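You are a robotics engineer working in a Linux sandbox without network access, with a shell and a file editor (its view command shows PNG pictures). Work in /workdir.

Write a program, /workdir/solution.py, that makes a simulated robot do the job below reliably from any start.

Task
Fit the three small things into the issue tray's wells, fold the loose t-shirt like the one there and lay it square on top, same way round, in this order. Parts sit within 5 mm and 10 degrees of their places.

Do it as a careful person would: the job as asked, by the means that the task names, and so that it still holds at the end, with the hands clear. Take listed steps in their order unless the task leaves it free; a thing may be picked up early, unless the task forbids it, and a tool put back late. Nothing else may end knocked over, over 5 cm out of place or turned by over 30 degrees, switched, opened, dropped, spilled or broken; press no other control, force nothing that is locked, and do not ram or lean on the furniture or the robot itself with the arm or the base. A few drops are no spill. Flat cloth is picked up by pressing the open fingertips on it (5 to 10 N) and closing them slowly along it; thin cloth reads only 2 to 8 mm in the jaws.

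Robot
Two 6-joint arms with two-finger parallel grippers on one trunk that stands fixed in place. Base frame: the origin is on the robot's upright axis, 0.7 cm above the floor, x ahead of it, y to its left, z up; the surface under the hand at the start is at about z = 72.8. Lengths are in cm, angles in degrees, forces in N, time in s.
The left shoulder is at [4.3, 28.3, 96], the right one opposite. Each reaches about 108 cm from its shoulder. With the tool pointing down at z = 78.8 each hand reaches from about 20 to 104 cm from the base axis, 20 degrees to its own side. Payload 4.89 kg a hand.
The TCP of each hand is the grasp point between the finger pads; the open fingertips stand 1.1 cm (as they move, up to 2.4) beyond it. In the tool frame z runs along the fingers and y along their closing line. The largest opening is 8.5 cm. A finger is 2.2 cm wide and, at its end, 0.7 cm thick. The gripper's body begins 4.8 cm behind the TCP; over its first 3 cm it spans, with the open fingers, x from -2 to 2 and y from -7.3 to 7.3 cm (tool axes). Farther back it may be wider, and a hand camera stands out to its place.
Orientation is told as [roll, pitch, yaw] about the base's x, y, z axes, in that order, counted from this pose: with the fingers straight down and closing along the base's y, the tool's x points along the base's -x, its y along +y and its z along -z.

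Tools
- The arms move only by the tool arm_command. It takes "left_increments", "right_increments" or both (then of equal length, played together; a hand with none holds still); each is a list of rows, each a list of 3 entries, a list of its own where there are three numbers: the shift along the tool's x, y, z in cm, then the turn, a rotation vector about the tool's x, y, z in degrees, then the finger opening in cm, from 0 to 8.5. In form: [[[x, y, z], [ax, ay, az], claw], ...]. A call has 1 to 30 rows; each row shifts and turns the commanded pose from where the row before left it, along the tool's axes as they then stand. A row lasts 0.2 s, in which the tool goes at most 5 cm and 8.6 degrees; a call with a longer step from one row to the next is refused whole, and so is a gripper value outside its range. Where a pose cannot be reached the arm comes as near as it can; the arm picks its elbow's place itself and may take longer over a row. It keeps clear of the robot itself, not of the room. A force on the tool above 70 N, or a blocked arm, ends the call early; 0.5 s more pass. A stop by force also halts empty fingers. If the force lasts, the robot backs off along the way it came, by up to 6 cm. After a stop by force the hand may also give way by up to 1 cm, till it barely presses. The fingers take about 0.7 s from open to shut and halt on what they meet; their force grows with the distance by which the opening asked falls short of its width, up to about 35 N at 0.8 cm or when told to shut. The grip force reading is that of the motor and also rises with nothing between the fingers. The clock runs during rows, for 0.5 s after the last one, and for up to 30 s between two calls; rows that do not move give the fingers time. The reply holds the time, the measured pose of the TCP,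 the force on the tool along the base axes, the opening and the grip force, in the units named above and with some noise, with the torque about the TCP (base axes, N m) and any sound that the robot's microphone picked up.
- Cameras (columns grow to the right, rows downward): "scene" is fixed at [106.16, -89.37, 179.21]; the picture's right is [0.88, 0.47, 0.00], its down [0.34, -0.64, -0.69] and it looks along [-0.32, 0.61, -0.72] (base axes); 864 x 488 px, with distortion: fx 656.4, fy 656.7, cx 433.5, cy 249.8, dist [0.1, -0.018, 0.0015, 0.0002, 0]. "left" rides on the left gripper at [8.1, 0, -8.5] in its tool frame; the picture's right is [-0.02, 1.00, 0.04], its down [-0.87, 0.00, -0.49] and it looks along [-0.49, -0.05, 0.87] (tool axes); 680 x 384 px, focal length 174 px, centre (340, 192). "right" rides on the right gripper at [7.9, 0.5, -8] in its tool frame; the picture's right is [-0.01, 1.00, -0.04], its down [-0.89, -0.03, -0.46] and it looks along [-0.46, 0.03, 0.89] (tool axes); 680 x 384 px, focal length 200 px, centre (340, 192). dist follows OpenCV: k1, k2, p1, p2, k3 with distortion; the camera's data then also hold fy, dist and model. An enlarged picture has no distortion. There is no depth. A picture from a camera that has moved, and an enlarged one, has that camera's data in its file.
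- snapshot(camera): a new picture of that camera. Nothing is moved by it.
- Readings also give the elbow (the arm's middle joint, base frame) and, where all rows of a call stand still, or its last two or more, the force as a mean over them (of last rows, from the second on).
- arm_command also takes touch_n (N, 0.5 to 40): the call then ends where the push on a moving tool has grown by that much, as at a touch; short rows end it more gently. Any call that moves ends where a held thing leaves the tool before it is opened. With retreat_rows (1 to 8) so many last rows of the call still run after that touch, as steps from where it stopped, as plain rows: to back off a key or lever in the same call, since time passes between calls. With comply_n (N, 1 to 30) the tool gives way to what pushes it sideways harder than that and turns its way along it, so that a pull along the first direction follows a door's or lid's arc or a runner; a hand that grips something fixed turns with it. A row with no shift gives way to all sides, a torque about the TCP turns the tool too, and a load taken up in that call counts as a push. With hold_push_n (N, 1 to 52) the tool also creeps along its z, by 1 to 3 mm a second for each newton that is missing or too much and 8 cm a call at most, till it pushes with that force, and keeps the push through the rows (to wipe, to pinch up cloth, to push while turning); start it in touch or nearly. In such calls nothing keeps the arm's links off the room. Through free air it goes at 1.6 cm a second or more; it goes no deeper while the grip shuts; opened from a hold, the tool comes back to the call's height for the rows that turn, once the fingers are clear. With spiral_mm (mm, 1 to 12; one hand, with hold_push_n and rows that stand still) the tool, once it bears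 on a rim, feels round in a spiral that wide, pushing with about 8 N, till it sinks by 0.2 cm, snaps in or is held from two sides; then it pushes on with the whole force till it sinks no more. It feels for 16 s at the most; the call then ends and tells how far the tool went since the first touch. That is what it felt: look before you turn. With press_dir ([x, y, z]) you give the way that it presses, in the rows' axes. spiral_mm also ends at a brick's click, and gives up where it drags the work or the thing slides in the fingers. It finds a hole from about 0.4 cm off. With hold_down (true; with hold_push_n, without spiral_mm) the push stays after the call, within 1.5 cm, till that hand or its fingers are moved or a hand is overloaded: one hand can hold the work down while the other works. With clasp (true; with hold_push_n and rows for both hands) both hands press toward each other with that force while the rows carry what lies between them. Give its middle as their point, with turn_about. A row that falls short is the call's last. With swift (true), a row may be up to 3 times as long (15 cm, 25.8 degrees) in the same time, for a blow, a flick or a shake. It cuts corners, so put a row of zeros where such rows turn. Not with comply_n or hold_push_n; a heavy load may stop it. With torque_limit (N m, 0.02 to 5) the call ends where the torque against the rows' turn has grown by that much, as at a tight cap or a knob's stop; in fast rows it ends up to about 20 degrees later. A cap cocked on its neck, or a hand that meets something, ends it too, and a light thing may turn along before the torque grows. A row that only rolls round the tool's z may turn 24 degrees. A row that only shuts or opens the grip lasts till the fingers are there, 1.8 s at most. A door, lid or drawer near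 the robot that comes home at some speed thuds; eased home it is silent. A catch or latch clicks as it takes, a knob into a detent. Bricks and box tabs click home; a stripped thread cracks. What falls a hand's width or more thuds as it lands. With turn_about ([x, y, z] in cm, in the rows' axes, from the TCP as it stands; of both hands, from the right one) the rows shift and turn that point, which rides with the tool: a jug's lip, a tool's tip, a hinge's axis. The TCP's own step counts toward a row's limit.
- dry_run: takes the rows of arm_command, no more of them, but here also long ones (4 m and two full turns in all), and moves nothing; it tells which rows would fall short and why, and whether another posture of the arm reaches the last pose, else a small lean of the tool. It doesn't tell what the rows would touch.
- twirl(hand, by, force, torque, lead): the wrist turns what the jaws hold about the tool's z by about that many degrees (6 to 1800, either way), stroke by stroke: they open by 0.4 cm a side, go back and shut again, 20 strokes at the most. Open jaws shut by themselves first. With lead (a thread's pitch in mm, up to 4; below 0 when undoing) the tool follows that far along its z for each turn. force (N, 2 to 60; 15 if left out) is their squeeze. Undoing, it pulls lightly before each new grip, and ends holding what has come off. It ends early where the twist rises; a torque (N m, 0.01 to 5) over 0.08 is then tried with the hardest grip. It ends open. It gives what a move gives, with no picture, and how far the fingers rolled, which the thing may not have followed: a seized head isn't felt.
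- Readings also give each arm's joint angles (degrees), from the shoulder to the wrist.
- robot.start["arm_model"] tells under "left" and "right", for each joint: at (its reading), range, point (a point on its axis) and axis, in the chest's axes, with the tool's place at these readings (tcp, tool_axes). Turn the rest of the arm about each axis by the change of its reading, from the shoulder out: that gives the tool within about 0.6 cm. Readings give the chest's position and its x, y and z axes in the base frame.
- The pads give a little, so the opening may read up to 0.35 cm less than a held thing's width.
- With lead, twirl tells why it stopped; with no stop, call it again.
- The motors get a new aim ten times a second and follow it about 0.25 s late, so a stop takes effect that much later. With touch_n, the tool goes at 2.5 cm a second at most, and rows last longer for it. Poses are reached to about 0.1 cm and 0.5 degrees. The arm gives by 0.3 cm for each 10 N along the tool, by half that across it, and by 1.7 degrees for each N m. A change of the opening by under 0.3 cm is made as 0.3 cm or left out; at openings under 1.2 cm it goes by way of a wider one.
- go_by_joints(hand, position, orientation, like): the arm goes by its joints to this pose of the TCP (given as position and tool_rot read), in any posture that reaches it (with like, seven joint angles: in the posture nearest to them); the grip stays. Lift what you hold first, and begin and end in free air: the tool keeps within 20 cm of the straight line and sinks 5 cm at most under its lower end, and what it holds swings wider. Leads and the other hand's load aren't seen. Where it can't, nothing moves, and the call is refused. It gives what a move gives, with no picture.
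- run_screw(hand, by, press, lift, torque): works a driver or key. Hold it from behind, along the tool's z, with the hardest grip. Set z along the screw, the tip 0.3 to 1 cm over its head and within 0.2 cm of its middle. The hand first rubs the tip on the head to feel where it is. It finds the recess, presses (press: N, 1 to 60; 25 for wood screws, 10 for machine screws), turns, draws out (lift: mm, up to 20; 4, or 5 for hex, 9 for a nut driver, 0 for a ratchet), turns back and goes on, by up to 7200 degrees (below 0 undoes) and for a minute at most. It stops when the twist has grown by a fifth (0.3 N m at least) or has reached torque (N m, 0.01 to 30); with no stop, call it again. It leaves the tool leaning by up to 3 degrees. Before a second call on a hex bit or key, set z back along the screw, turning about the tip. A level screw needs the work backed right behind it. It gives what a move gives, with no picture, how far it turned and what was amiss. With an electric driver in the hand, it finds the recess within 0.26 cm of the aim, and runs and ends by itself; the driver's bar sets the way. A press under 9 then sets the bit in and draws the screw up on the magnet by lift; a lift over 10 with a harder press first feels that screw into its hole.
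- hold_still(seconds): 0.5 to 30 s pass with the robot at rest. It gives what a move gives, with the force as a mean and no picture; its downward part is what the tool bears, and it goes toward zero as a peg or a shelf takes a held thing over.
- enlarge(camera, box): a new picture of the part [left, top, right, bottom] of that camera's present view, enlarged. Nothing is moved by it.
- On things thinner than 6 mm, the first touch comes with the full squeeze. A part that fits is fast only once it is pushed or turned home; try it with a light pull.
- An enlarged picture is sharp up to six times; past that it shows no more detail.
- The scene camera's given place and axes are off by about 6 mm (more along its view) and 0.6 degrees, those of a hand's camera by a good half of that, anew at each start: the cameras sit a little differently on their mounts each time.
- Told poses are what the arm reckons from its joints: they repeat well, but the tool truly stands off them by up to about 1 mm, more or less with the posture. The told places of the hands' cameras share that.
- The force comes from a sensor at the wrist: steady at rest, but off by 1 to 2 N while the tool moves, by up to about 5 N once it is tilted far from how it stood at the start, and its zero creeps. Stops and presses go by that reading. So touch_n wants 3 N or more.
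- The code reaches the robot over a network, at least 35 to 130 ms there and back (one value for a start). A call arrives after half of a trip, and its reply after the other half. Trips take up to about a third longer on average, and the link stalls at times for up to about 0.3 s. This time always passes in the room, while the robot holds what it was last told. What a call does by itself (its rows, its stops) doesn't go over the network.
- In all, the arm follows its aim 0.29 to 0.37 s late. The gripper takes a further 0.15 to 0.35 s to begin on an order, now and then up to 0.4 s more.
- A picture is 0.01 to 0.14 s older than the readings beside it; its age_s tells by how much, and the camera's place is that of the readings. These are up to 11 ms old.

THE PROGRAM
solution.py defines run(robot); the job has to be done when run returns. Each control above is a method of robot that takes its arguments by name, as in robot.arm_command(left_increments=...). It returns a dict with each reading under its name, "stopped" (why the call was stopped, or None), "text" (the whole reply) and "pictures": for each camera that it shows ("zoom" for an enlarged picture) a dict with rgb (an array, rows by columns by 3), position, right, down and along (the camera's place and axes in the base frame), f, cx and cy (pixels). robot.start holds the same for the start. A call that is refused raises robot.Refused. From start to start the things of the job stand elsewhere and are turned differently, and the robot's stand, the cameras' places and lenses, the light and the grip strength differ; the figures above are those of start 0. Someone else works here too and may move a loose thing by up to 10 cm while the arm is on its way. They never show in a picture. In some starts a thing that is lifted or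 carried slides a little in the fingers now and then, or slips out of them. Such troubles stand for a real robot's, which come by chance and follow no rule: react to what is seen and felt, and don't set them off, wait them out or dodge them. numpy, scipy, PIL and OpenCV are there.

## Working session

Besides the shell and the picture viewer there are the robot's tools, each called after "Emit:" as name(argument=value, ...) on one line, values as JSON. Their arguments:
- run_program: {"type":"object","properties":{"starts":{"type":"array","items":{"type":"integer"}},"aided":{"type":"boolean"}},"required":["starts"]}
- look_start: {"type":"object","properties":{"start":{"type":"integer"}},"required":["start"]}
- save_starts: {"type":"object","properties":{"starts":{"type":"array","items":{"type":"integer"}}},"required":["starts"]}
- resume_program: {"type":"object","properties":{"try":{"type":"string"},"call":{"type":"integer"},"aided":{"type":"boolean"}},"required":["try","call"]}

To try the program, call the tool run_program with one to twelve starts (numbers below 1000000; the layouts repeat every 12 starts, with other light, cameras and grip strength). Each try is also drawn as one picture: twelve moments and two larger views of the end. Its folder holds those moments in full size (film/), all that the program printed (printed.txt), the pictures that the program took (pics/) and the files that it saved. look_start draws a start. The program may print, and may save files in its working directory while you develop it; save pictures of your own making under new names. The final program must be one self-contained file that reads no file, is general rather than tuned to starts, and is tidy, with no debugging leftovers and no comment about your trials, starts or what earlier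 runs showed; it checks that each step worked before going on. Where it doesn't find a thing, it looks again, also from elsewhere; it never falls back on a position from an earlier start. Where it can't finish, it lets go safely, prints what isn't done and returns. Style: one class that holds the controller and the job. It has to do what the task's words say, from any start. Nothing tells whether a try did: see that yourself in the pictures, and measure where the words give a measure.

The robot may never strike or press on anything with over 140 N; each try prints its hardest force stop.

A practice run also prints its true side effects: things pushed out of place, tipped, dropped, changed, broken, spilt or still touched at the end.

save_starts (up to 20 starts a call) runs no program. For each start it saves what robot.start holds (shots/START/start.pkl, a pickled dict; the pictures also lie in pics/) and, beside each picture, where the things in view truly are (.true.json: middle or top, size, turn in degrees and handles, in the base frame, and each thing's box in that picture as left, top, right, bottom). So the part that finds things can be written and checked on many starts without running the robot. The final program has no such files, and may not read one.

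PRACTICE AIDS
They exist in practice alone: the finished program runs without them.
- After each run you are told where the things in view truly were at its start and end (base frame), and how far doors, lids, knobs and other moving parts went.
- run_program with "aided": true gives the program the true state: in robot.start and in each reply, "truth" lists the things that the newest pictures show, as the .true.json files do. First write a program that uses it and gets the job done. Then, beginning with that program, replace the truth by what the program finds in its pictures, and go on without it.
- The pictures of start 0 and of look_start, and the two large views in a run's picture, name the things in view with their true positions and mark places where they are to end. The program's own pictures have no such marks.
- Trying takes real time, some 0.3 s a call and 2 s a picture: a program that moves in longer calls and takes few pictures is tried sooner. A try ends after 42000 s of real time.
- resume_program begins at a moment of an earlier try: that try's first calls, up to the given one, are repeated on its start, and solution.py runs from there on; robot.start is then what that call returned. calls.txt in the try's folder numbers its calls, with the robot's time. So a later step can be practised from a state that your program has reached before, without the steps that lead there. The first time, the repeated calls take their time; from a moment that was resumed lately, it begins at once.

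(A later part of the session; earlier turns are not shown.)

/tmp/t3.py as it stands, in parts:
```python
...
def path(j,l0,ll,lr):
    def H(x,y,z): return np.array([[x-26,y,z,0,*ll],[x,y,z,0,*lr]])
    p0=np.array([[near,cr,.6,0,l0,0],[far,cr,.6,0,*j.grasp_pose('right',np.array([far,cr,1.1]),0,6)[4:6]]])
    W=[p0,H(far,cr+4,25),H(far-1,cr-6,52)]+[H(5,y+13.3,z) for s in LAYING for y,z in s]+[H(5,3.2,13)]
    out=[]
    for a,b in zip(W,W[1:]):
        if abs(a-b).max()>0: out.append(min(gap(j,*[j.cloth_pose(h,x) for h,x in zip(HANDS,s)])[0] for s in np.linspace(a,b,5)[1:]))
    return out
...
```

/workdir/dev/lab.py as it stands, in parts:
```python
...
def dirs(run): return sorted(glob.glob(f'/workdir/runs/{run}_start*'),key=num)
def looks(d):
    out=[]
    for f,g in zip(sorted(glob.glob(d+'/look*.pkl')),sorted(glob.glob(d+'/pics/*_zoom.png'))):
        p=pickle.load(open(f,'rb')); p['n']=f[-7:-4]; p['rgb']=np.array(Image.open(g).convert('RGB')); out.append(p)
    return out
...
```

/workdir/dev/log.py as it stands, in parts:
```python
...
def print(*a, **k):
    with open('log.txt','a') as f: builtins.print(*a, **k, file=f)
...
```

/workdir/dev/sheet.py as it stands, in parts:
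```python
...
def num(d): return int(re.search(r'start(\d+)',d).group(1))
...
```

```bash
cd /workdir; cat src/a_vision.py src/b_ctrl.py
```

```text
def on_level(picture, pixels, height):
    """The points at this height that pixels show."""
    rays = np.c_[(pixels - picture["centre"]) / picture["f"], np.ones(len(pixels))] @ picture["axes"].T
    return picture["place"] + rays * ((height - picture["place"][2]) / rays[:, 2])[:, None]


def sample(picture, image, points):
    """Values of an image, which belongs to the picture, at a grid of points."""
    pixels = project(picture, points).astype(np.float32)
    return cv2.remap(image, pixels[..., 0], pixels[..., 1], cv2.INTER_LINEAR, borderMode=cv2.BORDER_REPLICATE)


def level_grid(middle, half_size, step):
    x, y = (np.arange(-round(half / step), round(half / step) + 1) * step for half in half_size)
    return np.stack(np.meshgrid(x, y, [0.0], indexing="ij"), -1)[:, :, 0] + middle


def placed(points, place):
    """Points of a thing that stands at place = (x, y, z, yaw)."""
    return np.asarray(points, float) @ turn(place[3]).T + place[:3]


def settled(place):
    """A measured place, put down on the table if it is that near to it."""
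    return place * (1, 1, place[2] > 0.35, 1)


def edge(corners, height=0.0, step=0.5):
    """An outline: points along a run of corners, each with the normal to its left."""
    runs = []
    for start, end in zip(np.array(corners[:-1], float), np.array(corners[1:], float)):
        length = np.linalg.norm(end - start)
        count = max(1, round(length / step))
        along = (end - start) / length
        runs += [[*(start + along * length * (k + 0.5) / count), height, -along[1], along[0], 0] for k in range(count)]
    return np.array(runs)


def circle(radius, x=0.0, y=0.0):
    angles = np.linspace(0, 2 * np.pi, 37)
    return np.c_[x + radius * np.cos(angles), y + radius * np.sin(angles)]


def rectangle(length, width, x=0.0, y=0.0):
    return np.array([[1, -1], [1, 1], [-1, 1], [-1, -1], [1, -1]]) * [length / 2, width / 2] + [x, y]


def match_outline(picture, image, outline, middle, search, yaws, step):
    """Place (x, y, z, yaw) where the image rises best along an outline's normals, and a score up to 1."""
    shapes = [outline.reshape(-1, 2, 3) @ turn(yaw).T for yaw in yaws]
    half = np.ceil(np.abs(np.vstack(shapes)[:, 0, :2]).max(0) / step).astype(int)
    grid = level_grid(middle + UP * outline[0, 2], half * step + search, step)
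    level = cv2.GaussianBlur(sample(picture, image, grid), (0, 0), 1.2)
    slope = np.dstack(np.gradient(level))
    slope /= np.linalg.norm(slope, axis=2, keepdims=True) + 0.02
    best = (-1.0, None)
    for yaw, shape in zip(yaws, shapes):
        stencil = np.zeros((*(2 * half + 1), 2), np.float32)
        np.add.at(stencil, tuple((np.round(shape[:, 0, :2] / step).astype(int) + half).T), shape[:, 1, :2])
        scores = cv2.matchTemplate(slope, stencil, cv2.TM_CCORR) / len(outline)
        if scores.max() > best[0]:
            spot = grid[tuple(np.unravel_index(scores.argmax(), scores.shape) + half)]
            best = (scores.max(), np.r_[spot[:2], middle[2], yaw])
    return best[::-1]


def edge_pixels(picture, image, outline, place, span):
    """For each point of a placed outline, the pixel near it where the image rises most."""
    points, normals = placed(outline[:, :3], place), outline[:, 3:] @ turn(place[3]).T
    offsets = np.linspace(-span, span, 41)
    profiles = sample(picture, image, points[:, None] + offsets[:, None] * normals[:, None])
    rise = ndimage.gaussian_filter1d(profiles, 2.5, axis=1, order=1)
    return project(picture, points + offsets[rise.argmax(1), None] * normals)


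def edge_misses(picture, pixels, outline, place):
    points, normals = placed(outline[:, :3], place), outline[:, 3:] @ turn(place[3]).T
    return ((on_level(picture, pixels, points[:, 2]) - points) * normals).sum(1)


def colours(picture):
    return cv2.split(cv2.GaussianBlur(picture["rgb"].astype(np.float32), (0, 0), 0.8))


def paleness(picture):
    _, green, blue = colours(picture)
    return (green + blue) / 120


def greenness(picture):
    red, green, blue = np.log(np.add(colours(picture), 20))
    return 0.65 * (2 * green - red - blue)


def yellowness(picture):
    red, green, blue = colours(picture)
    return (np.minimum(red, green) - blue) / (red + green + blue + 30)


def orangeness(picture):
    red, green, _ = colours(picture)
    return np.maximum(red - 1.25 * green, 0) / 100


def redness(picture):
    red, green, _ = colours(picture)
    return np.maximum(red - 1.7 * green, 0) / 100


def whiteness(picture):
    return np.log(np.min(colours(picture), axis=0) + 100)


class IssueTrayJob:
    def __init__(self, robot):
        self.robot = robot
        self.reply = robot.start
        self.origin, self.axes = np.zeros(3), np.eye(3)
        self.opening = {hand: min(OPEN, self.reply[hand + "_grip_width"]) for hand in HANDS}
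        self.undone = [f"the {name} is not in its well" for name in THINGS] + [SHIRT_UNDONE]
        self.tray, self.tray_home = np.zeros(4), None
        self.held = None
        self.camera_error = np.zeros(6)
        picture, pose = self.read_picture(robot.start["pictures"]["right"]), self.pose("right")
        self.camera = dict(picture, place=(picture["place"] - pose[:3]) @ tool_axes(pose),
                           axes=tool_axes(pose).T @ picture["axes"])

    # ------------------------------------------------------------------ arms

    def pose(self, hand):
        """The measured pose of a hand, with the opening last asked for."""
        place = (np.array(self.reply[hand + "_position"]) - self.origin) @ self.axes
        axes = self.axes.T @ Rotation.from_euler("xyz", self.reply[hand + "_tool_rot"], degrees=True).as_matrix()
        fingers = -axes[:, 2]
        aside = max(np.hypot(*fingers[:2]), 1e-9)
        lean = fingers[:2] / aside * np.degrees(np.arctan2(aside, -fingers[2]))
        yaw = heading(Rotation.from_rotvec([-lean[1], lean[0], 0], degrees=True).apply(axes[:, 0]))
        joints = self.reply[hand + "_joint angles"]
        wound = SIDE[hand] * (joints[6] - joints[0]) - heading(self.axes[:, 0])
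        return np.r_[place, wound + wrap(yaw - wound), lean, self.opening[hand]]

    def width(self, hand):
        return self.reply[hand + "_grip_width"]

    def shoulder(self, hand):
        return (np.array([6.0, 42.0 * SIDE[hand], 96.0]) - self.origin) @ self.axes

    def spare_reach(self, hand, pose):
        """By how much the arm could still stretch at this pose."""
        fingers = tool_axes(pose)[:, 2]
        wrist = pose[:3] - 24.2 * fingers - self.shoulder(hand)
        distance = max(np.hypot(*wrist[:2]), 13.5)
        offset = np.degrees(np.arcsin(13.4 / distance)) * SIDE[hand]
        ahead, across, _ = turn(heading(wrist) + offset).T
        link = np.cross(fingers, across)
        joint = wrist - 10 * link / np.linalg.norm(link)
        return 81.7 - np.hypot(joint @ ahead, joint[2])

    def outward(self, hand, point):
        """The level direction from the shoulder to a point."""
        return turn(heading(point[:3] - self.shoulder(hand)))[:, 0]

    def least_leaning(self, hand, pose_for, most):
        """Of the poses pose_for(lean), the most upright that the arm reaches with ease."""
        poses = []
        for lean in np.arange(0.0, most + 0.1):
            pose = pose_for(lean)
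            poses.append((self.spare_reach(hand, pose), lean, pose))
            if poses[-1][0] > 2.0:
                break
        return max(poses)[2]

    def within_reach(self, hand, pose):
        """The pose, drawn towards the shoulder as far as the arm needs."""
        for _ in range(200):
            if self.spare_reach(hand, pose) > 1.5:
                break
            pose = changed(pose, -0.25 * self.outward(hand, pose))
        return pose

    def send(self, hands, path, **options):
        """Play a list of poses (one row for each hand) as one call, from where the hands are."""
        for index, hand in enumerate(hands):
            poses = [self.pose(hand)] + [step[index] for step in path]
            rows = []
            for before, after in zip(poses, poses[1:]):
                axes = tool_axes(before)
                spin = Rotation.from_matrix(axes.T @ tool_axes(after)).as_rotvec(degrees=True)
                rows.append([((after[:3] - before[:3]) @ axes).tolist(), spin.tolist(),
                             float(np.clip(after[6], 0, OPEN))])
            options[hand + "_increments"] = rows
            self.opening[hand] = rows[-1][2]
        self.reply = self.robot.arm_command(**options)

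    def move(self, *goals, speed=22.0, **options):
        """Go through goals ({hand: pose}) in straight lines. True if the last one was reached."""
        hands = list(goals[0])
        ahead = [np.array([goal[hand] for hand in hands]) for goal in goals]
        setbacks = 0
        while ahead and setbacks < 3:
            path = [np.array([self.pose(hand) for hand in hands])]
            for goal in ahead:
                step = goal - path[-1]
                rows = max(np.linalg.norm(step[:, :3], axis=1).max() / (speed * ROW_TIME),
                           (abs(step[:, 3]) + np.hypot(step[:, 4], step[:, 5])).max() / ROW_TURN)
                step[:, 6] = 0
                path += list(np.linspace(goal - step, goal, max(1, int(np.ceil(rows - 0.1))) + 1)[1:])
            sent, ahead = np.array(path[1:CALL_ROWS + 1]), path[CALL_ROWS + 1:]
            self.send(hands, sent, **options)
            if self.reply["stopped"]:
                return False
            misses = np.linalg.norm(sent[:, :, :3] - [self.pose(hand)[:3] for hand in hands], axis=2).max(1)
            if misses[-1] > 1.5:
                setbacks += 1
                ahead = list(sent[min(misses.argmin() + 2, len(sent) - 1):]) + ahead
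        return not ahead

    def go(self, *goals, **options):
        """A move through free air, which has to work."""
        if not self.move(*goals, **options):
            raise RuntimeError(f"an arm did not get to its place ({self.reply['stopped'] or 'out of reach'})")

    def lower(self, hand, pose):
        """Go down to a pose, feeling the last of the way. Gives the height still missing."""
        if self.pose(hand)[2] > pose[2] + 3:
            self.move({hand: changed(pose, 3 * UP)})
        self.move({hand: pose}, speed=2.0, touch_n=5.0)
        return self.pose(hand)[2] - pose[2]

    def rise(self, hands, height):
        self.move({hand: self.within_reach(hand, changed(self.pose(hand), height * UP)) for hand in hands})

    def grip(self, hands, opening):
        self.send(hands, [[changed(self.pose(hand), opening=opening) for hand in hands]])

    def let_go(self, hands, opening, height=13.0):
        self.grip(hands, opening)
        self.rise(hands, height)

    def grasp_pose(self, hand, tip, yaw, opening, lean=0.0):
        """A pose whose closing line is level: the hand leans only along its yaw."""
        along = turn(yaw)[:, 0]
        along = along[:2] * np.sign(along @ self.outward(hand, tip))
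        return self.least_leaning(hand, lambda more: tip_pose(tip, yaw, (lean + more) * along, opening), 36 - lean)

    def park_left(self):
        """Take the left hand out of the right one's way."""
        parked = np.r_[self.shoulder("left") + (48, 16, 14), 0, 0, 0, OPEN]
        if not self.move({"left": parked}):
            self.move({"right": self.within_reach("right", changed(self.pose("right"), (0, -15, 5)))})
            self.go({"left": parked})

    # ------------------------------------------------------------------ the right hand's camera

    def read_picture(self, raw):
        """A picture with its camera told in the table frame."""
        picture = dict(rgb=np.ascontiguousarray(raw["rgb"]), f=raw["f"], tool=tool_axes(self.pose("right")),
                       centre=np.array([raw["cx"], raw["cy"]]) - 0.5,
                       place=(np.array(raw["position"]) - self.origin) @ self.axes,
                       axes=self.axes.T @ np.array([raw["right"], raw["down"], raw["along"]]).T)
        return self.remounted(picture, self.camera_error)

    @staticmethod
    def remounted(picture, error):
        """The picture with its camera shifted and turned on the gripper by `error`."""
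        spin = Rotation.from_rotvec(picture["tool"] @ error[3:], degrees=True).as_matrix()
        return dict(picture, place=picture["place"] + picture["tool"] @ error[:3], axes=spin @ picture["axes"])

    def viewpoint(self, target, distance, yaw=0.0, lean=(0.0, 0.0)):
        """The pose from which the camera has a clear view of the target."""
        def pose_for(more):
            pose = np.r_[target, yaw, lean + more * self.outward("right", target)[:2], OPEN]
            return changed(pose, -tool_axes(pose) @ (self.camera["place"] + distance * CLEAR_SIGHT))

        return self.within_reach("right", self.least_leaning("right", pose_for, 35))

    def picture_of(self, middle, half_size):
        """An enlarged picture of a level rectangle."""
        pose = self.pose("right")
        corners = middle + np.c_[2 * rectangle(*half_size), np.zeros(5)]
        pixels = project(self.camera, (corners - pose[:3]) @ tool_axes(pose))
        size = np.array(self.camera["rgb"].shape[1::-1])
        low = np.clip(pixels.min(0), 0, size - 60)
        high = np.clip(pixels.max(0), low + 60, size)
        reply = self.robot.enlarge(camera="right", box=[int(side) for side in (*low, *high)])
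        return self.read_picture(reply["pictures"]["zoom"])

    def look(self, middle, half_size, distance, yaw=0.0, lean=(0.0, 0.0)):
        self.go({"right": self.viewpoint(middle, distance, yaw, lean)})
        return self.picture_of(middle, half_size)

    def fit(self, pictures, shade, outline, guess, search, yaws, least, calibrate=False):
        """Place of an outline seen in several pictures (and the camera's error), or None if they disagree."""
        found = []
        for picture in pictures:
            image = shade(picture)
            place, score = match_outline(picture, image, outline, guess[:3], search, yaws, 0.12)
            if score < least:
                return None
            found.append(edge_pixels(picture, image, outline, place, 0.35))
            yaws = [yaw for yaw in yaws if abs(wrap(yaw - place[3])) < 15]

        def misses(change):
            error = change[4:] * calibrate
            parts = [edge_misses(self.remounted(picture, error), pixels, outline, place + change[:4])
                     for picture, pixels in zip(pictures, found)]
            return np.r_[np.concatenate(parts) / 0.05, change[3] / 3, change[4:] / 0.35]

        result = least_squares(misses, least_squares(misses, np.zeros(10), loss="soft_l1").x, loss="cauchy")
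        if np.mean(abs(result.fun) < 3) < 0.6:
            return None
        return np.r_[place + result.x[:4], result.x[4:]] if calibrate else place + result.x[:4]
```

```bash
cd /workdir; cat src/c_tray.py src/d_small.py; cat dev/log.py dev/c5.py dev/mk.sh dev/cl.py; python3 dev/cl.py 019 h2
```

```text
    # ------------------------------------------------------------------ the tray

    def find_pile(self, spot, search, yaws):
        """The tray's place as the folded shirt in it tells, or None."""
        picture = self.look(spot + (4, 0, 0), np.add(search, 18), 48)
        step = 0.2 if max(search) < 10 else 0.4
        place, score = match_outline(picture, yellowness(picture), PILE, spot, search, yaws, step)
        return place if score > 0.4 else None

    def survey(self):
        """Find the tray, set the table frame on it and learn how the right camera sits."""
        self.rise(HANDS, 8)
        self.park_left()
        for y in (-44, -20, -64, -44):
            rough = self.find_pile(np.array([85.0, y, 73.3]), (16, 20), np.arange(-36, 37, 1.5))
            if rough is None:
                continue
            deck = placed((-21.5, 0, DECK), rough)
            views = ((32, 0, 0), (27, -70, 0), (22, 0, 25), (24, 0, -20), (27, 70, 0))
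            pictures = [self.look(deck, (7, 17), distance, rough[3] + yaw, (lean, 0)) for distance, yaw, lean in views]
            fitted = self.fit(pictures, paleness, WELLS, rough, (5, 5), rough[3] + np.arange(-5, 6), 0.35, True)
            if fitted is not None:
                self.origin, self.axes, self.camera_error = fitted[:3], turn(fitted[3]), fitted[4:]
                return
        raise RuntimeError("the tray was not found")

    def find_tray(self):
        """Bring the tray's place up to date."""
        guess = self.tray
        for distance in (40, 46, 52):
            picture = self.look(placed((-12, 0, DECK), guess), (23, 21), distance)
            place = self.fit([picture], greenness, TRAY, guess, (3, 3), guess[3] + np.arange(-6, 7), 0.47)
            if place is not None:
                self.tray = place * (1, 1, 0, 1)
                return
            pile = self.find_pile(self.tray[:3], (14, 14), self.tray[3] + np.arange(-24, 25))
            guess = self.tray if pile is None else pile
        raise RuntimeError("the tray was not found again")

    def tray_miss(self, goal):
        """How far the wells are from where they would be with the tray at the goal."""
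        return np.linalg.norm(placed(WELLS[:, :3], goal) - placed(WELLS[:, :3], self.tray), axis=1).max()

    def slide_tray(self, *route):
        """Slide the tray by its rim through these places, and see where it has come to."""
        def hold(place, opening=0):
            return tip_pose(placed(RIM_HOLD, place), place[3], (0, 0), opening)

        self.go({"right": changed(hold(self.tray, 2.6), 12 * UP)})
        if self.lower("right", hold(self.tray, 2.6)) < 0.5:
            self.grip(["right"], 0)
            if 0.2 < self.width("right") < 0.6:
                poses = [hold(place) - hold(self.tray) + self.pose("right") for place in route]
                self.move(*({"right": pose} for pose in poses), speed=6.0)
                self.tray = route[-1] + np.r_[(self.pose("right") - poses[-1])[:2], 0, 0]
        self.let_go(["right"], 2.2)
        self.find_tray()

    def draw_tray(self):
        """Draw the tray to where both hands reach all of the pile."""
        self.tray_home = self.tray
        for _ in range(3):
            self.slide_tray(TRAY_DRAWN)
            if self.tray_miss(TRAY_DRAWN) < 3:
                return
        raise RuntimeError("the tray could not be drawn nearer")

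    def return_tray(self):
        """Slide the tray back to where it stood. It turns only while it slides, so each try takes a run."""
        aim = self.tray_home + TRAY_LAG
        for tolerance in (0.25, 0.25, 0.3, 0.4):
            if self.tray_miss(self.tray_home) < tolerance:
                return
            self.slide_tray(aim + (TRAY_DRAWN - aim) / 2, aim)
            if self.tray_miss(self.tray_home) < 1.5:
                aim = aim + 0.8 * (self.tray_home - self.tray)
        if self.tray_miss(self.tray_home) > 3:
            self.undone.append("the tray is not back in its place")

    # ------------------------------------------------------------------ the small things

    def inspect(self, thing, guess):
        """The place of a thing near the guess, from two close views, or None."""
        top = thing["outline"][0, 2]
        for _ in range(2):
            facing = heading(self.outward("right", guess))
            pictures = [self.look(guess[:3] + top * UP, (7, 7), 26 - top, facing, lean * turn(facing)[:2, 1])
                        for lean in (12, -12)]
            place = self.fit(pictures, thing["shade"], thing["outline"], guess, (3, 3), thing["yaws"], 0.55)
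            if place is None or not -0.8 < place[2] < 3.5:
                return None
            if np.linalg.norm(place[:2] - guess[:2]) < 2:
                return place
            guess = place
        return None

    def still_at(self, thing, place):
        """Whether the camera, from where it is, sees the thing at its place."""
        picture = self.picture_of(place[:3] + thing["outline"][0, 2] * UP, (6, 6))
        seen, score = match_outline(picture, thing["shade"](picture), thing["outline"], place[:3], (2, 2),
                                    place[3:], 0.12)
        return score > 0.4 and np.linalg.norm(seen[:2] - place[:2]) < 0.7

    def find(self, name, last_seen, distance=40):
        """Search the table, beginning where the thing was last. Gives (how it lies, place) or None."""
        for spot in last_seen + SEARCH_SPOTS:
            spot = np.r_[spot[:2], 0.0]
            picture = self.look(spot, (17, 22), distance, heading(self.outward("right", spot)) / 2)
            for thing in [THINGS[name]] + [FALLEN_TORCH] * (name == "torch"):
                image = thing["shade"](picture)
                matches = [match_outline(picture, image, thing["outline"], spot + height * UP, (15, 20),
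                                         thing["yaws"], 0.2) for height in (0, 1.8)]
                place, score = max(matches, key=lambda match: match[1] - 0.05 * match[0][2])
                place = self.inspect(thing, place) if score > 0.6 else None
                if place is not None:
                    return thing, place
        return None

    def grasp_yaw(self, thing, place):
        """A yaw from which the fingers can close on the thing, clear of the tray's rim."""
        facing = heading(self.outward("right", place))
        if not thing["round"]:
            return facing + wrap(place[3] - facing, 180)

        def room(yaw):
            fingers = placed([(x, y * (thing["width"] / 2 + 2), 0) for x in (-1.1, 1.1) for y in (-1, 1)],
                             np.r_[place[:3], yaw])
            return min(0.5, abs((abs(fingers[:, :2]) - TRAY_HALF).max(1).min()))

        return max(facing + np.array([0, 30, -30, 60, -60]), key=room)

    def grasp(self, thing, place, lean=0.0):
        """Close the right hand on a thing, unless it has been moved. True if it is between the fingers."""
        tip = settled(place)[:3] + thing["tips"] * UP
        pose = self.grasp_pose("right", tip, self.grasp_yaw(thing, place), thing["width"], lean)
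        pose[6] = min(OPEN, thing["width"] + 2.4)
        self.go({"right": self.within_reach("right", changed(pose, 9 * UP))})
        if self.still_at(thing, place) and self.lower("right", pose) < 0.4:
            self.grip(["right"], thing["width"] - 1)
            if self.holds(thing):
                return True
        self.let_go(["right"], pose[6])
        return False

    def holds(self, thing):
        return abs(self.width("right") - thing["width"]) < 0.5

    def turn_torch(self, place):
        """Lay the fallen torch down again with its head away from the arm."""
        if self.grasp(FALLEN_TORCH, place):
            down = self.pose("right")
            spin = np.clip(wrap(heading(self.outward("right", place)) - place[3]), -100, 100)
            turned = np.r_[down[:3], down[3] + spin, turn(spin)[:2, :2] @ down[4:6], down[6]]
            turned = self.within_reach("right", turned)
            if self.move({"right": changed(down, 4 * UP)}, {"right": changed(turned, 4 * UP)}):
                self.lower("right", turned)
            self.let_go(["right"], FALLEN_TORCH["width"] + 2)

    def well(self, thing):
        """The place where a thing belongs, with its lettering square to the tray."""
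        return np.r_[placed((*thing["well"], WELL_FLOOR), self.tray), self.tray[3] - 90]

    def seating_pose(self, thing, place):
        """The pose that stands the thing, just grasped at this place, in its well."""
        picked, well = self.pose("right"), self.well(thing)
        foot = placed(FALLEN_FOOT * (thing is FALLEN_TORCH), settled(place))
        foot = (foot - picked[:3]) @ tool_axes(picked) * (1, 0, 1)
        if thing is FALLEN_TORCH:
            pose = np.r_[well[:3], 0, np.hypot(*picked[4:6]) - 93, 0, picked[6]]
        else:
            spin = wrap(well[3] - place[3], 180) * (thing is not THINGS["torch"])
            pose = np.r_[well[:2], max(WELL_FLOOR, DECK - thing["tips"]), picked[3] + spin,
                         turn(spin)[:2, :2] @ picked[4:6], picked[6]]
        return changed(pose, 0.05 * UP - tool_axes(pose) @ foot)

    def bring_to_well(self, thing, place):
        """Lift the grasped thing, lower it into its well, feeling for that if need be, and let go."""
        seated = self.seating_pose(thing, place)
        lifted = self.within_reach("right", changed(self.pose("right"), (11 if thing is FALLEN_TORCH else 5) * UP))
        if self.move({"right": lifted}, {"right": changed(seated, 4.5 * UP)}, speed=16.0) and self.holds(thing):
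            if self.lower("right", seated) > 0.5 and self.holds(thing):
                down = (-UP @ tool_axes(seated)).tolist()
                self.send(["right"], [[self.pose("right")]] * 2, hold_push_n=5.0, spiral_mm=5.0, press_dir=down)
        self.let_go(["right"], thing["width"] + 1.4)

    def is_seated(self, thing, place):
        if place is None or thing is FALLEN_TORCH:
            return False
        miss = place - self.well(thing)
        return np.hypot(*miss[:2]) < 0.48 and miss[2] < 0.33 and (thing["round"] or abs(wrap(miss[3], 180)) < 8)

    def seat(self, name):
        """Get a thing into its well, going after it if it is moved or slips."""
        upright, last_seen = THINGS[name], []
        for _ in range(7):
            thing, place = self.find(name, last_seen) or self.find(name, [], 48) or (None, None)
            if thing is None:
                return
            last_seen = [place]
            if thing is FALLEN_TORCH and abs(wrap(place[3] - heading(self.outward("right", place)))) > 60:
                self.turn_torch(place)
            elif not self.is_seated(thing, place) and self.grasp(thing, place, 30.0 * (thing is FALLEN_TORCH)):
                self.bring_to_well(thing, place)
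                last_seen = [self.pose("right"), place]
                thing, place = upright, self.inspect(upright, self.well(upright))
                if not self.is_seated(thing, place):
                    self.find_tray()
            if self.is_seated(thing, place):
                self.undone.remove(f"the {name} is not in its well")
                return

import builtins, os, pickle, time, json
def print(*a, **k):
    with open('log.txt','a') as f: builtins.print(*a, **k, file=f)
np.set_printoptions(precision=2, suppress=True, linewidth=200)
START=int(os.getcwd().split('start')[-1].split('_')[0]) if 'start' in os.getcwd() else 0
class Spy:
    def __init__(s,r):
        s.r=r; s.start=r.start; s.Refused=r.Refused; s.T={t['name']:t for t in r.start.get('truth',[])}; s.t0=time.time(); s.n=0
    def __getattr__(s,name):
        def call(**k):
            rep=getattr(s.r,name)(**k); s.n+=1
            for t in rep.get('truth',[]): s.T[t['name']]=t
            if name=='arm_command':
                import inspect
                tag='>'.join(f.function for f in inspect.stack(0)[1:6][::-1] if f.function not in('send','move','run','<module>','_run_code','_run_module_as_main','main'))
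                hs=[h for h in HANDS if h+'_increments' in k]
                print(f"#{s.n} [{time.time()-s.t0:.0f}s t={rep['clock']}] {tag} n={len(k[hs[0]+'_increments'])}",*[f"| {h[0]} {s.job.pose(h,rep)[:6].round(1).tolist()} F{rep[h+'_wrist_force']} w{rep[h+'_grip_width']}" for h in hs],*(['STOP',rep['stopped']] if rep['stopped'] else []),*[('NOTE',x,y) for x,y in rep.items() if not x.startswith(('left_','right_','chest','pict','text','truth','clock','stopped','taken','arm_model','left joints','right joints'))])
            return rep
        return call
class Dev(IssueTrayJob):
    def __init__(s,robot):
        spy=Spy(robot); spy.job=s; super().__init__(spy)
    def pose(s,h,rep=None):
        if rep: s.reply=rep
        return super().pose(h)
    def picture_of(s,middle,half):
        p=super().picture_of(middle,half)
        import inspect
        pickle.dump(dict(p,rgb=None,middle=middle,half=half,origin=s.origin,frame=s.axes,truth=dict(s.robot.T),who=[f.function for f in inspect.stack(0)[1:5]],state={k:v for k,v in vars(s).items() if k not in('robot','reply','camera')}),open(f'look{s.robot.n:03d}.pkl','wb'))
        return p
    def true(s,name):
        t=s.robot.T.get(name)
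        if t is None: return None
        if 'own_corners' in t: return dict(oc=s.L(t['own_corners']).round(1).tolist(),neck=s.L(t['neck']).round(1).tolist(),top=round(t['top_z']-float(s.origin[2]),1),co=s.L(t['corners'])[:,:2].round(1).tolist())
        return np.r_[s.L([*t['centre'][:2],t['foot_top_z'][0]]),t['yaw']-heading(s.axes[:,0]),t['tilt']]
    def inspect(s,thing,guess):
        r=super().inspect(thing,guess); name=[k for k in THINGS if THINGS[k]['shade'] is thing['shade']][0]
        print('INSPECT',name,'fallen' if thing is FALLEN_TORCH else '',r,'true',s.true(name)); return r
    def carry(s,*a,**k):
        try: super().carry(*a,**k)
        finally: s.robot.snapshot(camera='scene'); print('CARRY',s.true('yellow t-shirt'))
    def pinch(s,*a,**k):
        print('PINCH',a[0]['left'][0],a[0]['right'][0],*a[1:]); return super().pinch(*a,**k)
    def true_frame(s):
        T=s.robot.T; tray=T['issue tray']; oc=np.array(T['yellow t-shirt']['own_corners'])
        return np.array([*tray['centre'][:2],tray['foot_top_z'][0]]),heading(oc[0]-oc[1])-90
    def L(s,p): return (np.array(p)-s.origin)@s.axes
def traced(name,what):
    def f(s,*a,**k):
        r=getattr(IssueTrayJob,name)(s,*a,**k); print(name.upper(),str(r).replace('array',''),'tray',s.tray,'true',s.true(what)); return r
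    setattr(Dev,name,f)
for n in('still_at','survey','find_pile','find_tray'): traced(n,'issue tray')
for n in('find_shirt','find_doubled_shirt','lies_neatly'): traced(n,'yellow t-shirt')
def run(robot):
    try: Dev(robot).run()
    except Exception:
        import traceback; print('CRASH',traceback.format_exc()); builtins.print('CRASH, see log.txt')
FORCE={'n':int(START%6==0)}
old=Dev.find_doubled_shirt
def fd(s):
    r=old(s)
    if FORCE['n']: FORCE['n']-=1; return *r[:2],False
    return r
Dev.find_doubled_shirt=fd
#!/bin/bash
cd /workdir; cat src/*.py "$@" > solution.py; python3 -c "import ast;ast.parse(open('/workdir/solution.py').read())"; awk 'length>120{print FILENAME": "FNR" long"}' src/*.py
import sys; sys.path.insert(0,'/workdir/dev')
from lab import *
run,what=sys.argv[1:3]; only=[int(a) for a in sys.argv[3:]]
ims=[];nm=[]
for d in dirs(run):
    if only and num(d) not in only: continue
    L=looks(d)
    if what=='h1':
        for p in [p for p in L if 'find_doubled_shirt' in p['who']]: ims.append(top(p,(-12,62,.7),(23,34),5.5,10)); nm.append(num(d))
    if what=='h2':
        for p in [p for p in L if 'lies_neatly' in p['who']][:1]:
            pile=np.r_[p['middle'][:2]-(4,0),0]; p['place']=p['place']-pile
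            im=top(p,(4,0,4),(23,19.5),8,50); cv2.rectangle(im,(int(6*8),int(6*8)),(int(33*8),int(40.1*8)),(255,0,0)); ims.append(im); nm.append(num(d))
tile(ims,4,nm)
```

View /workdir/pics/o.png

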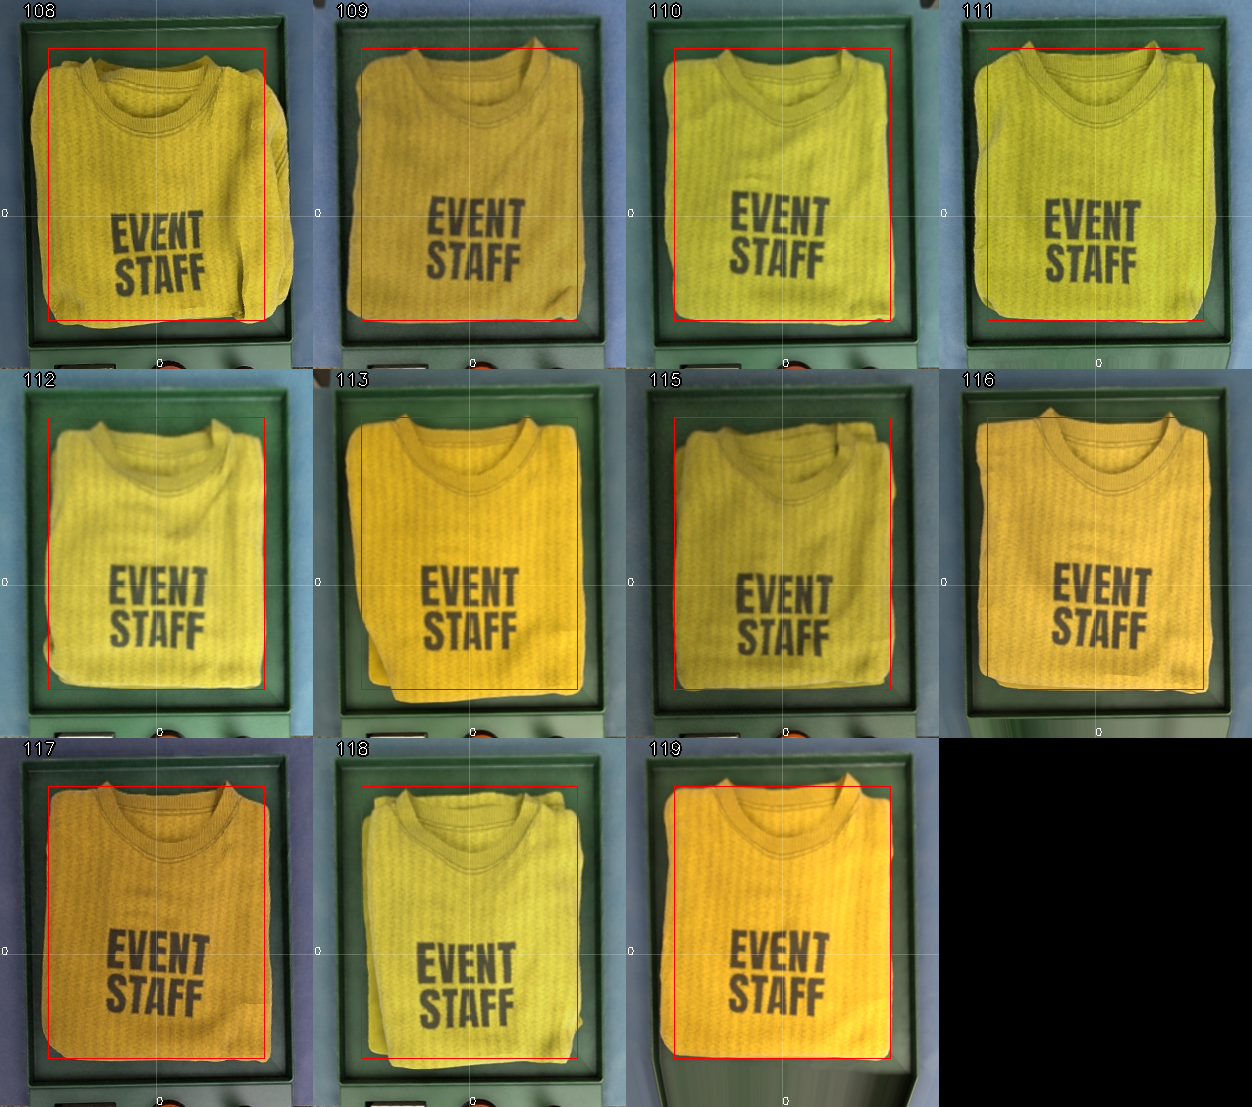

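```bash
cd /workdir; python3 dev/cl.py 019 h1; for s in 108 113 114 117 118; do echo == $s; grep -h "STOP\|PINCH\|LIES\|FIND_DOUB" runs/*019*start${s}*/log.txt | cut -c1-420; done; ls runs | tail -3
```

```text
== 108
#26 [27s t=35.5] work>seat>bring_to_well n=14 | r [-5.6, 15.7, 12.4, 17.2, -0.1, 0.1] F[-0.2, -0.4, 0.2] w1.71 STOP stopped in row 5 (right hand): the held thing left the tool; the commanded pose is now the measured one
PINCH [12.01 68.96  0.3 ] [-2.22 33.73  0.3 ] -22.0 {'left': 0.0, 'right': 0.0} {'left': 3.1, 'right': 4.5} 2
FIND_DOUBLED_SHIRT (([ 6.3, 62.1,  0. ,  0. ]), np.float64(-28.8), np.True_) tray [ 0.04  0.06 -0.    0.03] true {'oc': [[3.9, 86.9, 0.1], [4.0, 37.5, 0.2], [-11.2, 44.1, 0.4], [-15.3, 88.4, -0.0]], 'neck': [4.5, 61.8, 0.8], 'top': 3.6, 'co': [[-28.7, 37.3], [4.0, 37.5], [3.9, 86.9], [-27.6, 86.8]]}
PINCH [ 1.  77.1  0.3] [ 1.  47.1  0.3] 0.0 {'left': 0.0, 'right': 0.0} {'left': 3.1, 'right': 3.1} 2
FIND_DOUBLED_SHIRT (([ 8.6, 61.5,  0. ,  0. ]), np.float64(-24.8), np.True_) tray [ 0.04  0.06 -0.    0.03] true {'oc': [[6.4, 83.4, 0.1], [0.6, 44.4, 0.1], [-15.0, 37.9, 0.1], [-17.7, 85.0, 1.1]], 'neck': [4.6, 61.6, 1.3], 'top': 5.3, 'co': [[-21.0, 39.1], [4.5, 45.4], [6.7, 84.6], [-25.7, 83.8]]}
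PINCH [-22.   48.2   0.6] [ 3.  48.2  0.6] 0 {'left': 24.0, 'right': 0.0} {'left': 6.0, 'right': 6.6} 4
LIES_NEATLY False tray [-10.98  13.33  -0.     1.24] true {'oc': [[5.5, 9.8, 2.4], [5.3, 2.3, 2.9], [-13.6, 5.7, 2.4], [-5.8, 11.1, 2.4]], 'neck': [7.3, 14.2, 4.1], 'top': 7.5, 'co': [[-21.8, -3.1], [7.1, 1.1], [9.8, 25.7], [-23.6, 25.6]]}
== 113
PINCH [11.71 68.96  0.3 ] [-2.52 33.73  0.3 ] -22.0 {'left': 0.0, 'right': 0.0} {'left': 3.1, 'right': 4.5} 2
FIND_DOUBLED_SHIRT (([ 6.1, 61.9,  0. ,  0. ]), np.float64(-29.0), np.True_) tray [0. 0. 0. 0.] true {'oc': [[3.0, 87.3, 0.1], [4.0, 38.5, 0.1], [-11.4, 44.3, 0.4], [-11.8, 79.9, 0.4]], 'neck': [4.5, 61.5, 0.7], 'top': 2.9, 'co': [[-28.7, 37.0], [4.0, 38.5], [3.0, 87.3], [-28.6, 86.7]]}
PINCH [-26.2  48.6   0.6] [ 0.5 48.6  0.6] 0 {'left': 24.0, 'right': 0.0} {'left': 6.0, 'right': 6.6} 4
LIES_NEATLY True tray [-11.03  13.42  -0.     0.78] true {'oc': [[6.2, 11.1, 2.4], [8.2, 9.6, 2.7], [-4.5, 19.5, 3.9], [-1.3, 9.0, 2.3]], 'neck': [9.1, 14.0, 2.8], 'top': 6.1, 'co': [[-23.8, 0.5], [8.7, 0.9], [7.7, 27.8], [-24.5, 22.5]]}
== 114
#26 [28s t=36.1] work>seat>bring_to_well n=18 | r [1.0, 27.9, 12.4, 21.2, 2.6, 1.1] F[0.3, 0.2, 0.2] w1.72 STOP stopped in row 4 (right hand): the held thing left the tool; the commanded pose is now the measured one
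#70 [80s t=101.2] seat>bring_to_well>lower n=8 | r [-21.4, 10.2, 3.8, 90.2, -0.1, -0.0] F[0.0, -0.2, 0.9] w4.99 STOP stopped in row 8 (right hand): the force on the tool changed by as much as was asked; the commanded pose now lies on the row's line, as far along as the tool got
#90 [105s t=129.9] seat>bring_to_well>lower n=8 | r [-21.3, -0.8, 4.1, -10.9, -0.2, 0.0] F[0.5, -0.1, 1.1] w5.19 STOP stopped in row 8 (right hand): the force on the tool changed by as much as was asked; the commanded pose now lies on the row's line, as far along as the tool got
#91 [114s t=136.5] work>seat>bring_to_well n=2 | r [-21.4, -1.2, 4.1, -8.8, 0.1, -0.0] F[0.6, 1.4, -0.1] w5.19 STOP stopped in row 2 (right hand): it sank and bears again, or is held from two sides; the commanded pose is now the measured one ('NOTE', 'the right tool went since the first touch', [-0.03, -0.34, 0.0])
PINCH [11.41 69.26  0.3 ] [-2.82 34.03  0.3 ] -22.0 {'left': 0.0, 'right': 0.0} {'left': 3.1, 'right': 4.5} 2
FIND_DOUBLED_SHIRT (([ 6.4, 62.3,  0. ,  0. ]), np.float64(-28.0), np.True_) tray [ 0.11  0.18 -0.    0.08] true {'oc': [[4.0, 86.6, -0.0], [3.4, 38.8, -0.0], [-12.9, 44.8, 0.3], [-13.6, 79.5, 0.3]], 'neck': [4.0, 62.1, 0.6], 'top': 3.7, 'co': [[-27.8, 37.3], [3.4, 38.8], [4.0, 86.6], [-27.8, 86.8]]}
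PINCH [ 1.1 77.3  0.3] [ 1.1 47.3  0.3] 0.0 {'left': 0.0, 'right': 0.0} {'left': 3.1, 'right': 3.1} 2
FIND_DOUBLED_SHIRT (([ 7.4, 61.7,  0. ,  0. ]), np.float64(-23.8), np.False_) tray [ 0.11  0.18 -0.    0.08] true {'oc': [[0.9, 83.1, -0.0], [0.5, 46.6, -0.0], [-17.5, 39.3, -0.0], [-17.9, 79.0, 0.9]], 'neck': [3.6, 61.6, 1.4], 'top': 3.8, 'co': [[-23.1, 41.1], [2.1, 44.5], [6.3, 82.4], [-24.4, 83.2]]}
PINCH [ 2.1 76.7  0.3] [ 2.1 46.7  0.3] 0.0 {'left': 0.0, 'right': 0.0} {'left': 3.1, 'right': 3.1} 2
FIND_DOUBLED_SHIRT (([ 6. , 62.1,  0. ,  0. ]), np.float64(-25.0), np.False_) tray [ 0.11  0.18 -0.    0.08] true {'oc': [[4.8, 81.8, -0.0], [4.1, 44.4, -0.0], [-17.8, 40.0, -0.0], [-18.4, 77.8, 1.7]], 'neck': [1.6, 62.2, 0.5], 'top': 4.2, 'co': [[-20.1, 38.2], [5.2, 43.6], [6.0, 82.6], [-24.8, 83.8]]}
== 117
#26 [28s t=36.6] work>seat>bring_to_well n=15 | r [-6.3, 14.9, 12.4, 17.7, -0.0, -0.0] F[-0.6, 0.7, 0.0] w1.72 STOP stopped in row 6 (right hand): the held thing left the tool; the commanded pose is now the measured one
#48 [54s t=69.0] seat>bring_to_well>lower n=8 | r [-21.5, -10.9, 8.4, 17.7, 0.1, -0.3] F[-0.3, 0.6, 0.4] w2.6 STOP stopped in row 8 (right hand): the force on the tool changed by as much as was asked; the commanded pose now lies on the row's line, as far along as the tool got
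#70 [83s t=101.8] seat>bring_to_well>lower n=8 | r [-21.4, 9.8, 4.0, 90.1, -0.2, 4.1] F[0.8, 0.9, 0.8] w4.99 STOP stopped in row 8 (right hand): the force on the tool changed by as much as was asked; the commanded pose now lies on the row's line, as far along as the tool got
PINCH [12.01 68.66  0.3 ] [-2.22 33.43  0.3 ] -22.0 {'left': 0.0, 'right': 0.0} {'left': 3.1, 'right': 4.5} 2
FIND_DOUBLED_SHIRT (([ 6.2, 61.7,  0. ,  0. ]), np.float64(-28.200000000000003), np.True_) tray [ 0.04 -0.04 -0.   -0.02] true {'oc': [[4.7, 86.6, 0.1], [4.7, 38.1, 0.1], [-11.7, 43.2, 0.4], [-12.8, 83.6, 0.5]], 'neck': [4.5, 61.4, 0.8], 'top': 3.2, 'co': [[-27.8, 37.1], [4.7, 38.1], [4.7, 86.6], [-27.4, 86.8]]}
PINCH [-25.4  48.4   0.6] [ 0.6 48.4  0.6] 0 {'left': 24.0, 'right': 0.0} {'left': 6.0, 'right': 6.6} 4
LIES_NEATLY True tray [-11.    13.5   -0.     1.22] true {'oc': [[7.4, 11.2, 2.4], [8.5, 9.6, 2.5], [-5.3, 19.7, 3.7], [-1.8, 7.5, 2.4]], 'neck': [9.5, 12.4, 3.1], 'top': 5.8, 'co': [[-23.2, -0.1], [8.5, 0.2], [9.2, 26.7], [-21.4, 27.2]]}
== 118
#70 [88s t=104.9] seat>bring_to_well>lower n=8 | r [-21.5, -1.1, 3.6, 18.6, -0.1, 0.5] F[-0.4, -0.8, 0.4] w5.28 STOP stopped in row 8 (right hand): the force on the tool changed by as much as was asked; the commanded pose now lies on the row's line, as far along as the tool got
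PINCH [11.71 68.96  0.3 ] [-2.52 33.73  0.3 ] -22.0 {'left': 0.0, 'right': 0.0} {'left': 3.1, 'right': 4.5} 2
FIND_DOUBLED_SHIRT (([ 6. , 61.5,  0. ,  0. ]), np.float64(-28.0), np.True_) tray [0. 0. 0. 0.] true {'oc': [[5.9, 85.4, -0.0], [5.0, 36.3, -0.0], [-11.9, 44.4, 0.4], [-17.1, 76.7, 3.4]], 'neck': [2.5, 61.3, 0.5], 'top': 3.7, 'co': [[-27.7, 36.5], [5.0, 36.3], [5.9, 85.4], [-27.1, 85.9]]}
PINCH [-25.2  48.2   0.6] [ 0.4 48.2  0.6] 0 {'left': 24.0, 'right': 0.0} {'left': 6.0, 'right': 6.6} 4
LIES_NEATLY True tray [-10.9   13.3   -0.     0.55] true {'oc': [[8.4, 11.9, 2.4], [8.3, 10.0, 2.3], [-7.2, 6.7, 3.5], [-4.4, 10.6, 2.5]], 'neck': [7.5, 13.8, 3.5], 'top': 6.8, 'co': [[-23.6, 1.9], [9.5, 1.8], [9.2, 25.6], [-24.3, 23.0]]}
019_start117
019_start118
019_start119
```

View /workdir/pics/o.png

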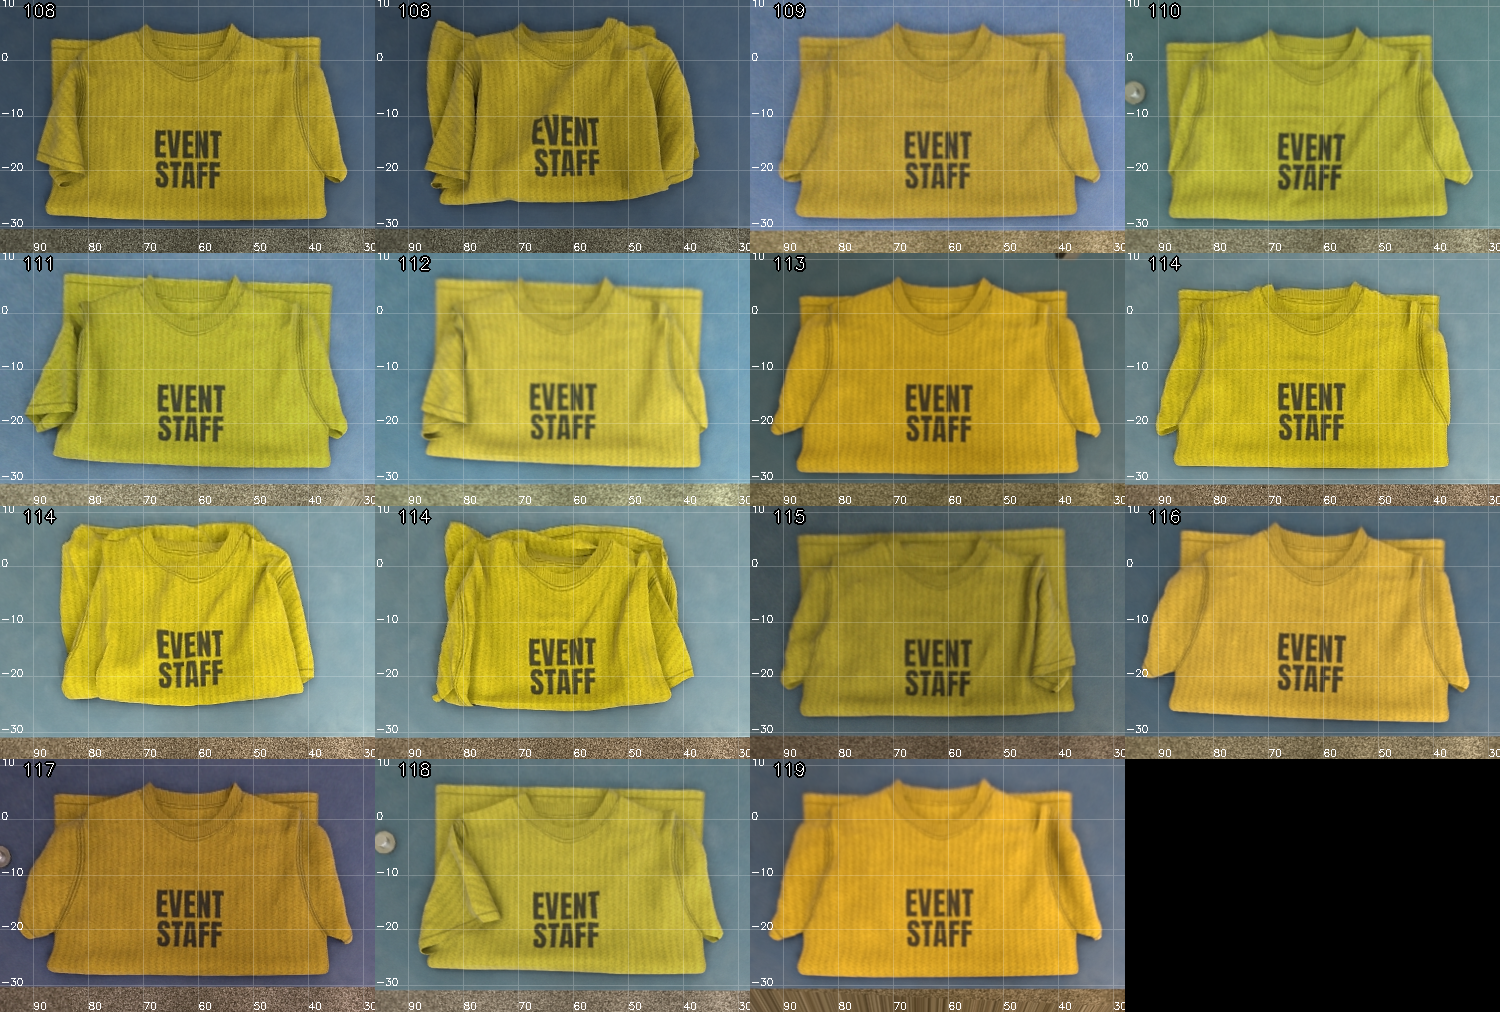

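```bash
cd /workdir; ls runs/019_start113 | grep -v look; cat dev/lab.py; python3 - <<'E'
import sys; sys.path.insert(0,'dev')
from lab import *
for d in dirs('019'):
    L=looks(d)
    T=L[-1]['truth']
    if num(d)==113:
        for k,v in T.items():
            if 'shirt' in k or 'pile' in k: print(k,v)
E
```

```text
calls.txt
film
film.png
log.txt
pics
printed.txt
solution.py
import sys,glob,re,pickle,os
sys.path.insert(0,'/workdir/dev')
import numpy as np, cv2
from PIL import Image
from sheet import tile,num
import util
np.set_printoptions(precision=2,suppress=True,linewidth=200)
src=''.join(open(f).read() for f in sorted(glob.glob('/workdir/src/*.py')))
open('/tmp/job.py','w').write(src); sys.path.insert(0,'/tmp')
from job import *
def dirs(run): return sorted(glob.glob(f'/workdir/runs/{run}_start*'),key=num)
def looks(d):
    out=[]
    for f,g in zip(sorted(glob.glob(d+'/look*.pkl')),sorted(glob.glob(d+'/pics/*_zoom.png'))):
        p=pickle.load(open(f,'rb')); p['n']=f[-7:-4]; p['rgb']=np.array(Image.open(g).convert('RGB')); out.append(p)
    return out
def job(p):
    j=IssueTrayJob.__new__(IssueTrayJob); vars(j).update(p['state']); return j
def fit(im,w,h):
    k=min(w/im.shape[1],h/im.shape[0]); return cv2.resize(im,None,fx=k,fy=k,interpolation=cv2.INTER_AREA)
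def top(p,mid,half,s,g=5):
    G=level_grid(np.array(mid,float),half,1/s)[::-1,::-1]; im=sample(p,p['rgb'],G); o=im.copy()
    for u in np.arange(-100,200,g):
        r=int(round((mid[0]+half[0]-u)*s)); c=int(round((mid[1]+half[1]-u)*s)); cv2.line(o,(0,r),(9999,r),(255,255,255)); cv2.line(o,(c,0),(c,9999),(255,255,255))
    im=cv2.addWeighted(im,.8,o,.2,0)
    for u in np.arange(-100,200,g):
        r=int(round((mid[0]+half[0]-u)*s)); c=int(round((mid[1]+half[1]-u)*s)); cv2.putText(im,str(u),(1,r),0,.33,(255,255,255)); cv2.putText(im,str(u),(c,im.shape[0]-3),0,.33,(255,255,255))
    return im
yellow t-shirt {'name': 'yellow t-shirt', 'centre': [83.5, -55.4, 77.3], 'corners': [[65.9, -65.1, 76.5], [98.0, -70.3, 78.3], [101.5, -43.5, 78.3], [68.9, -43.3, 78.5]], 'top_z': 79.9, 'own_corners': [[97.2, -59.7, 76.2], [99.0, -61.6, 76.5], [88.1, -49.6, 77.7], [89.5, -60.6, 76.1]], 'lies_open': 0.27, 'neck': [100.6, -57.4, 76.6]}
folded yellow t-shirt {'name': 'folded yellow t-shirt', 'centre': [85.3, -55.3, 75.0], 'corners': [[65.3, -65.7, 74.4], [99.0, -69.3, 75.5], [100.8, -43.4, 75.9], [69.2, -41.2, 74.7]], 'top_z': 76.0}
```

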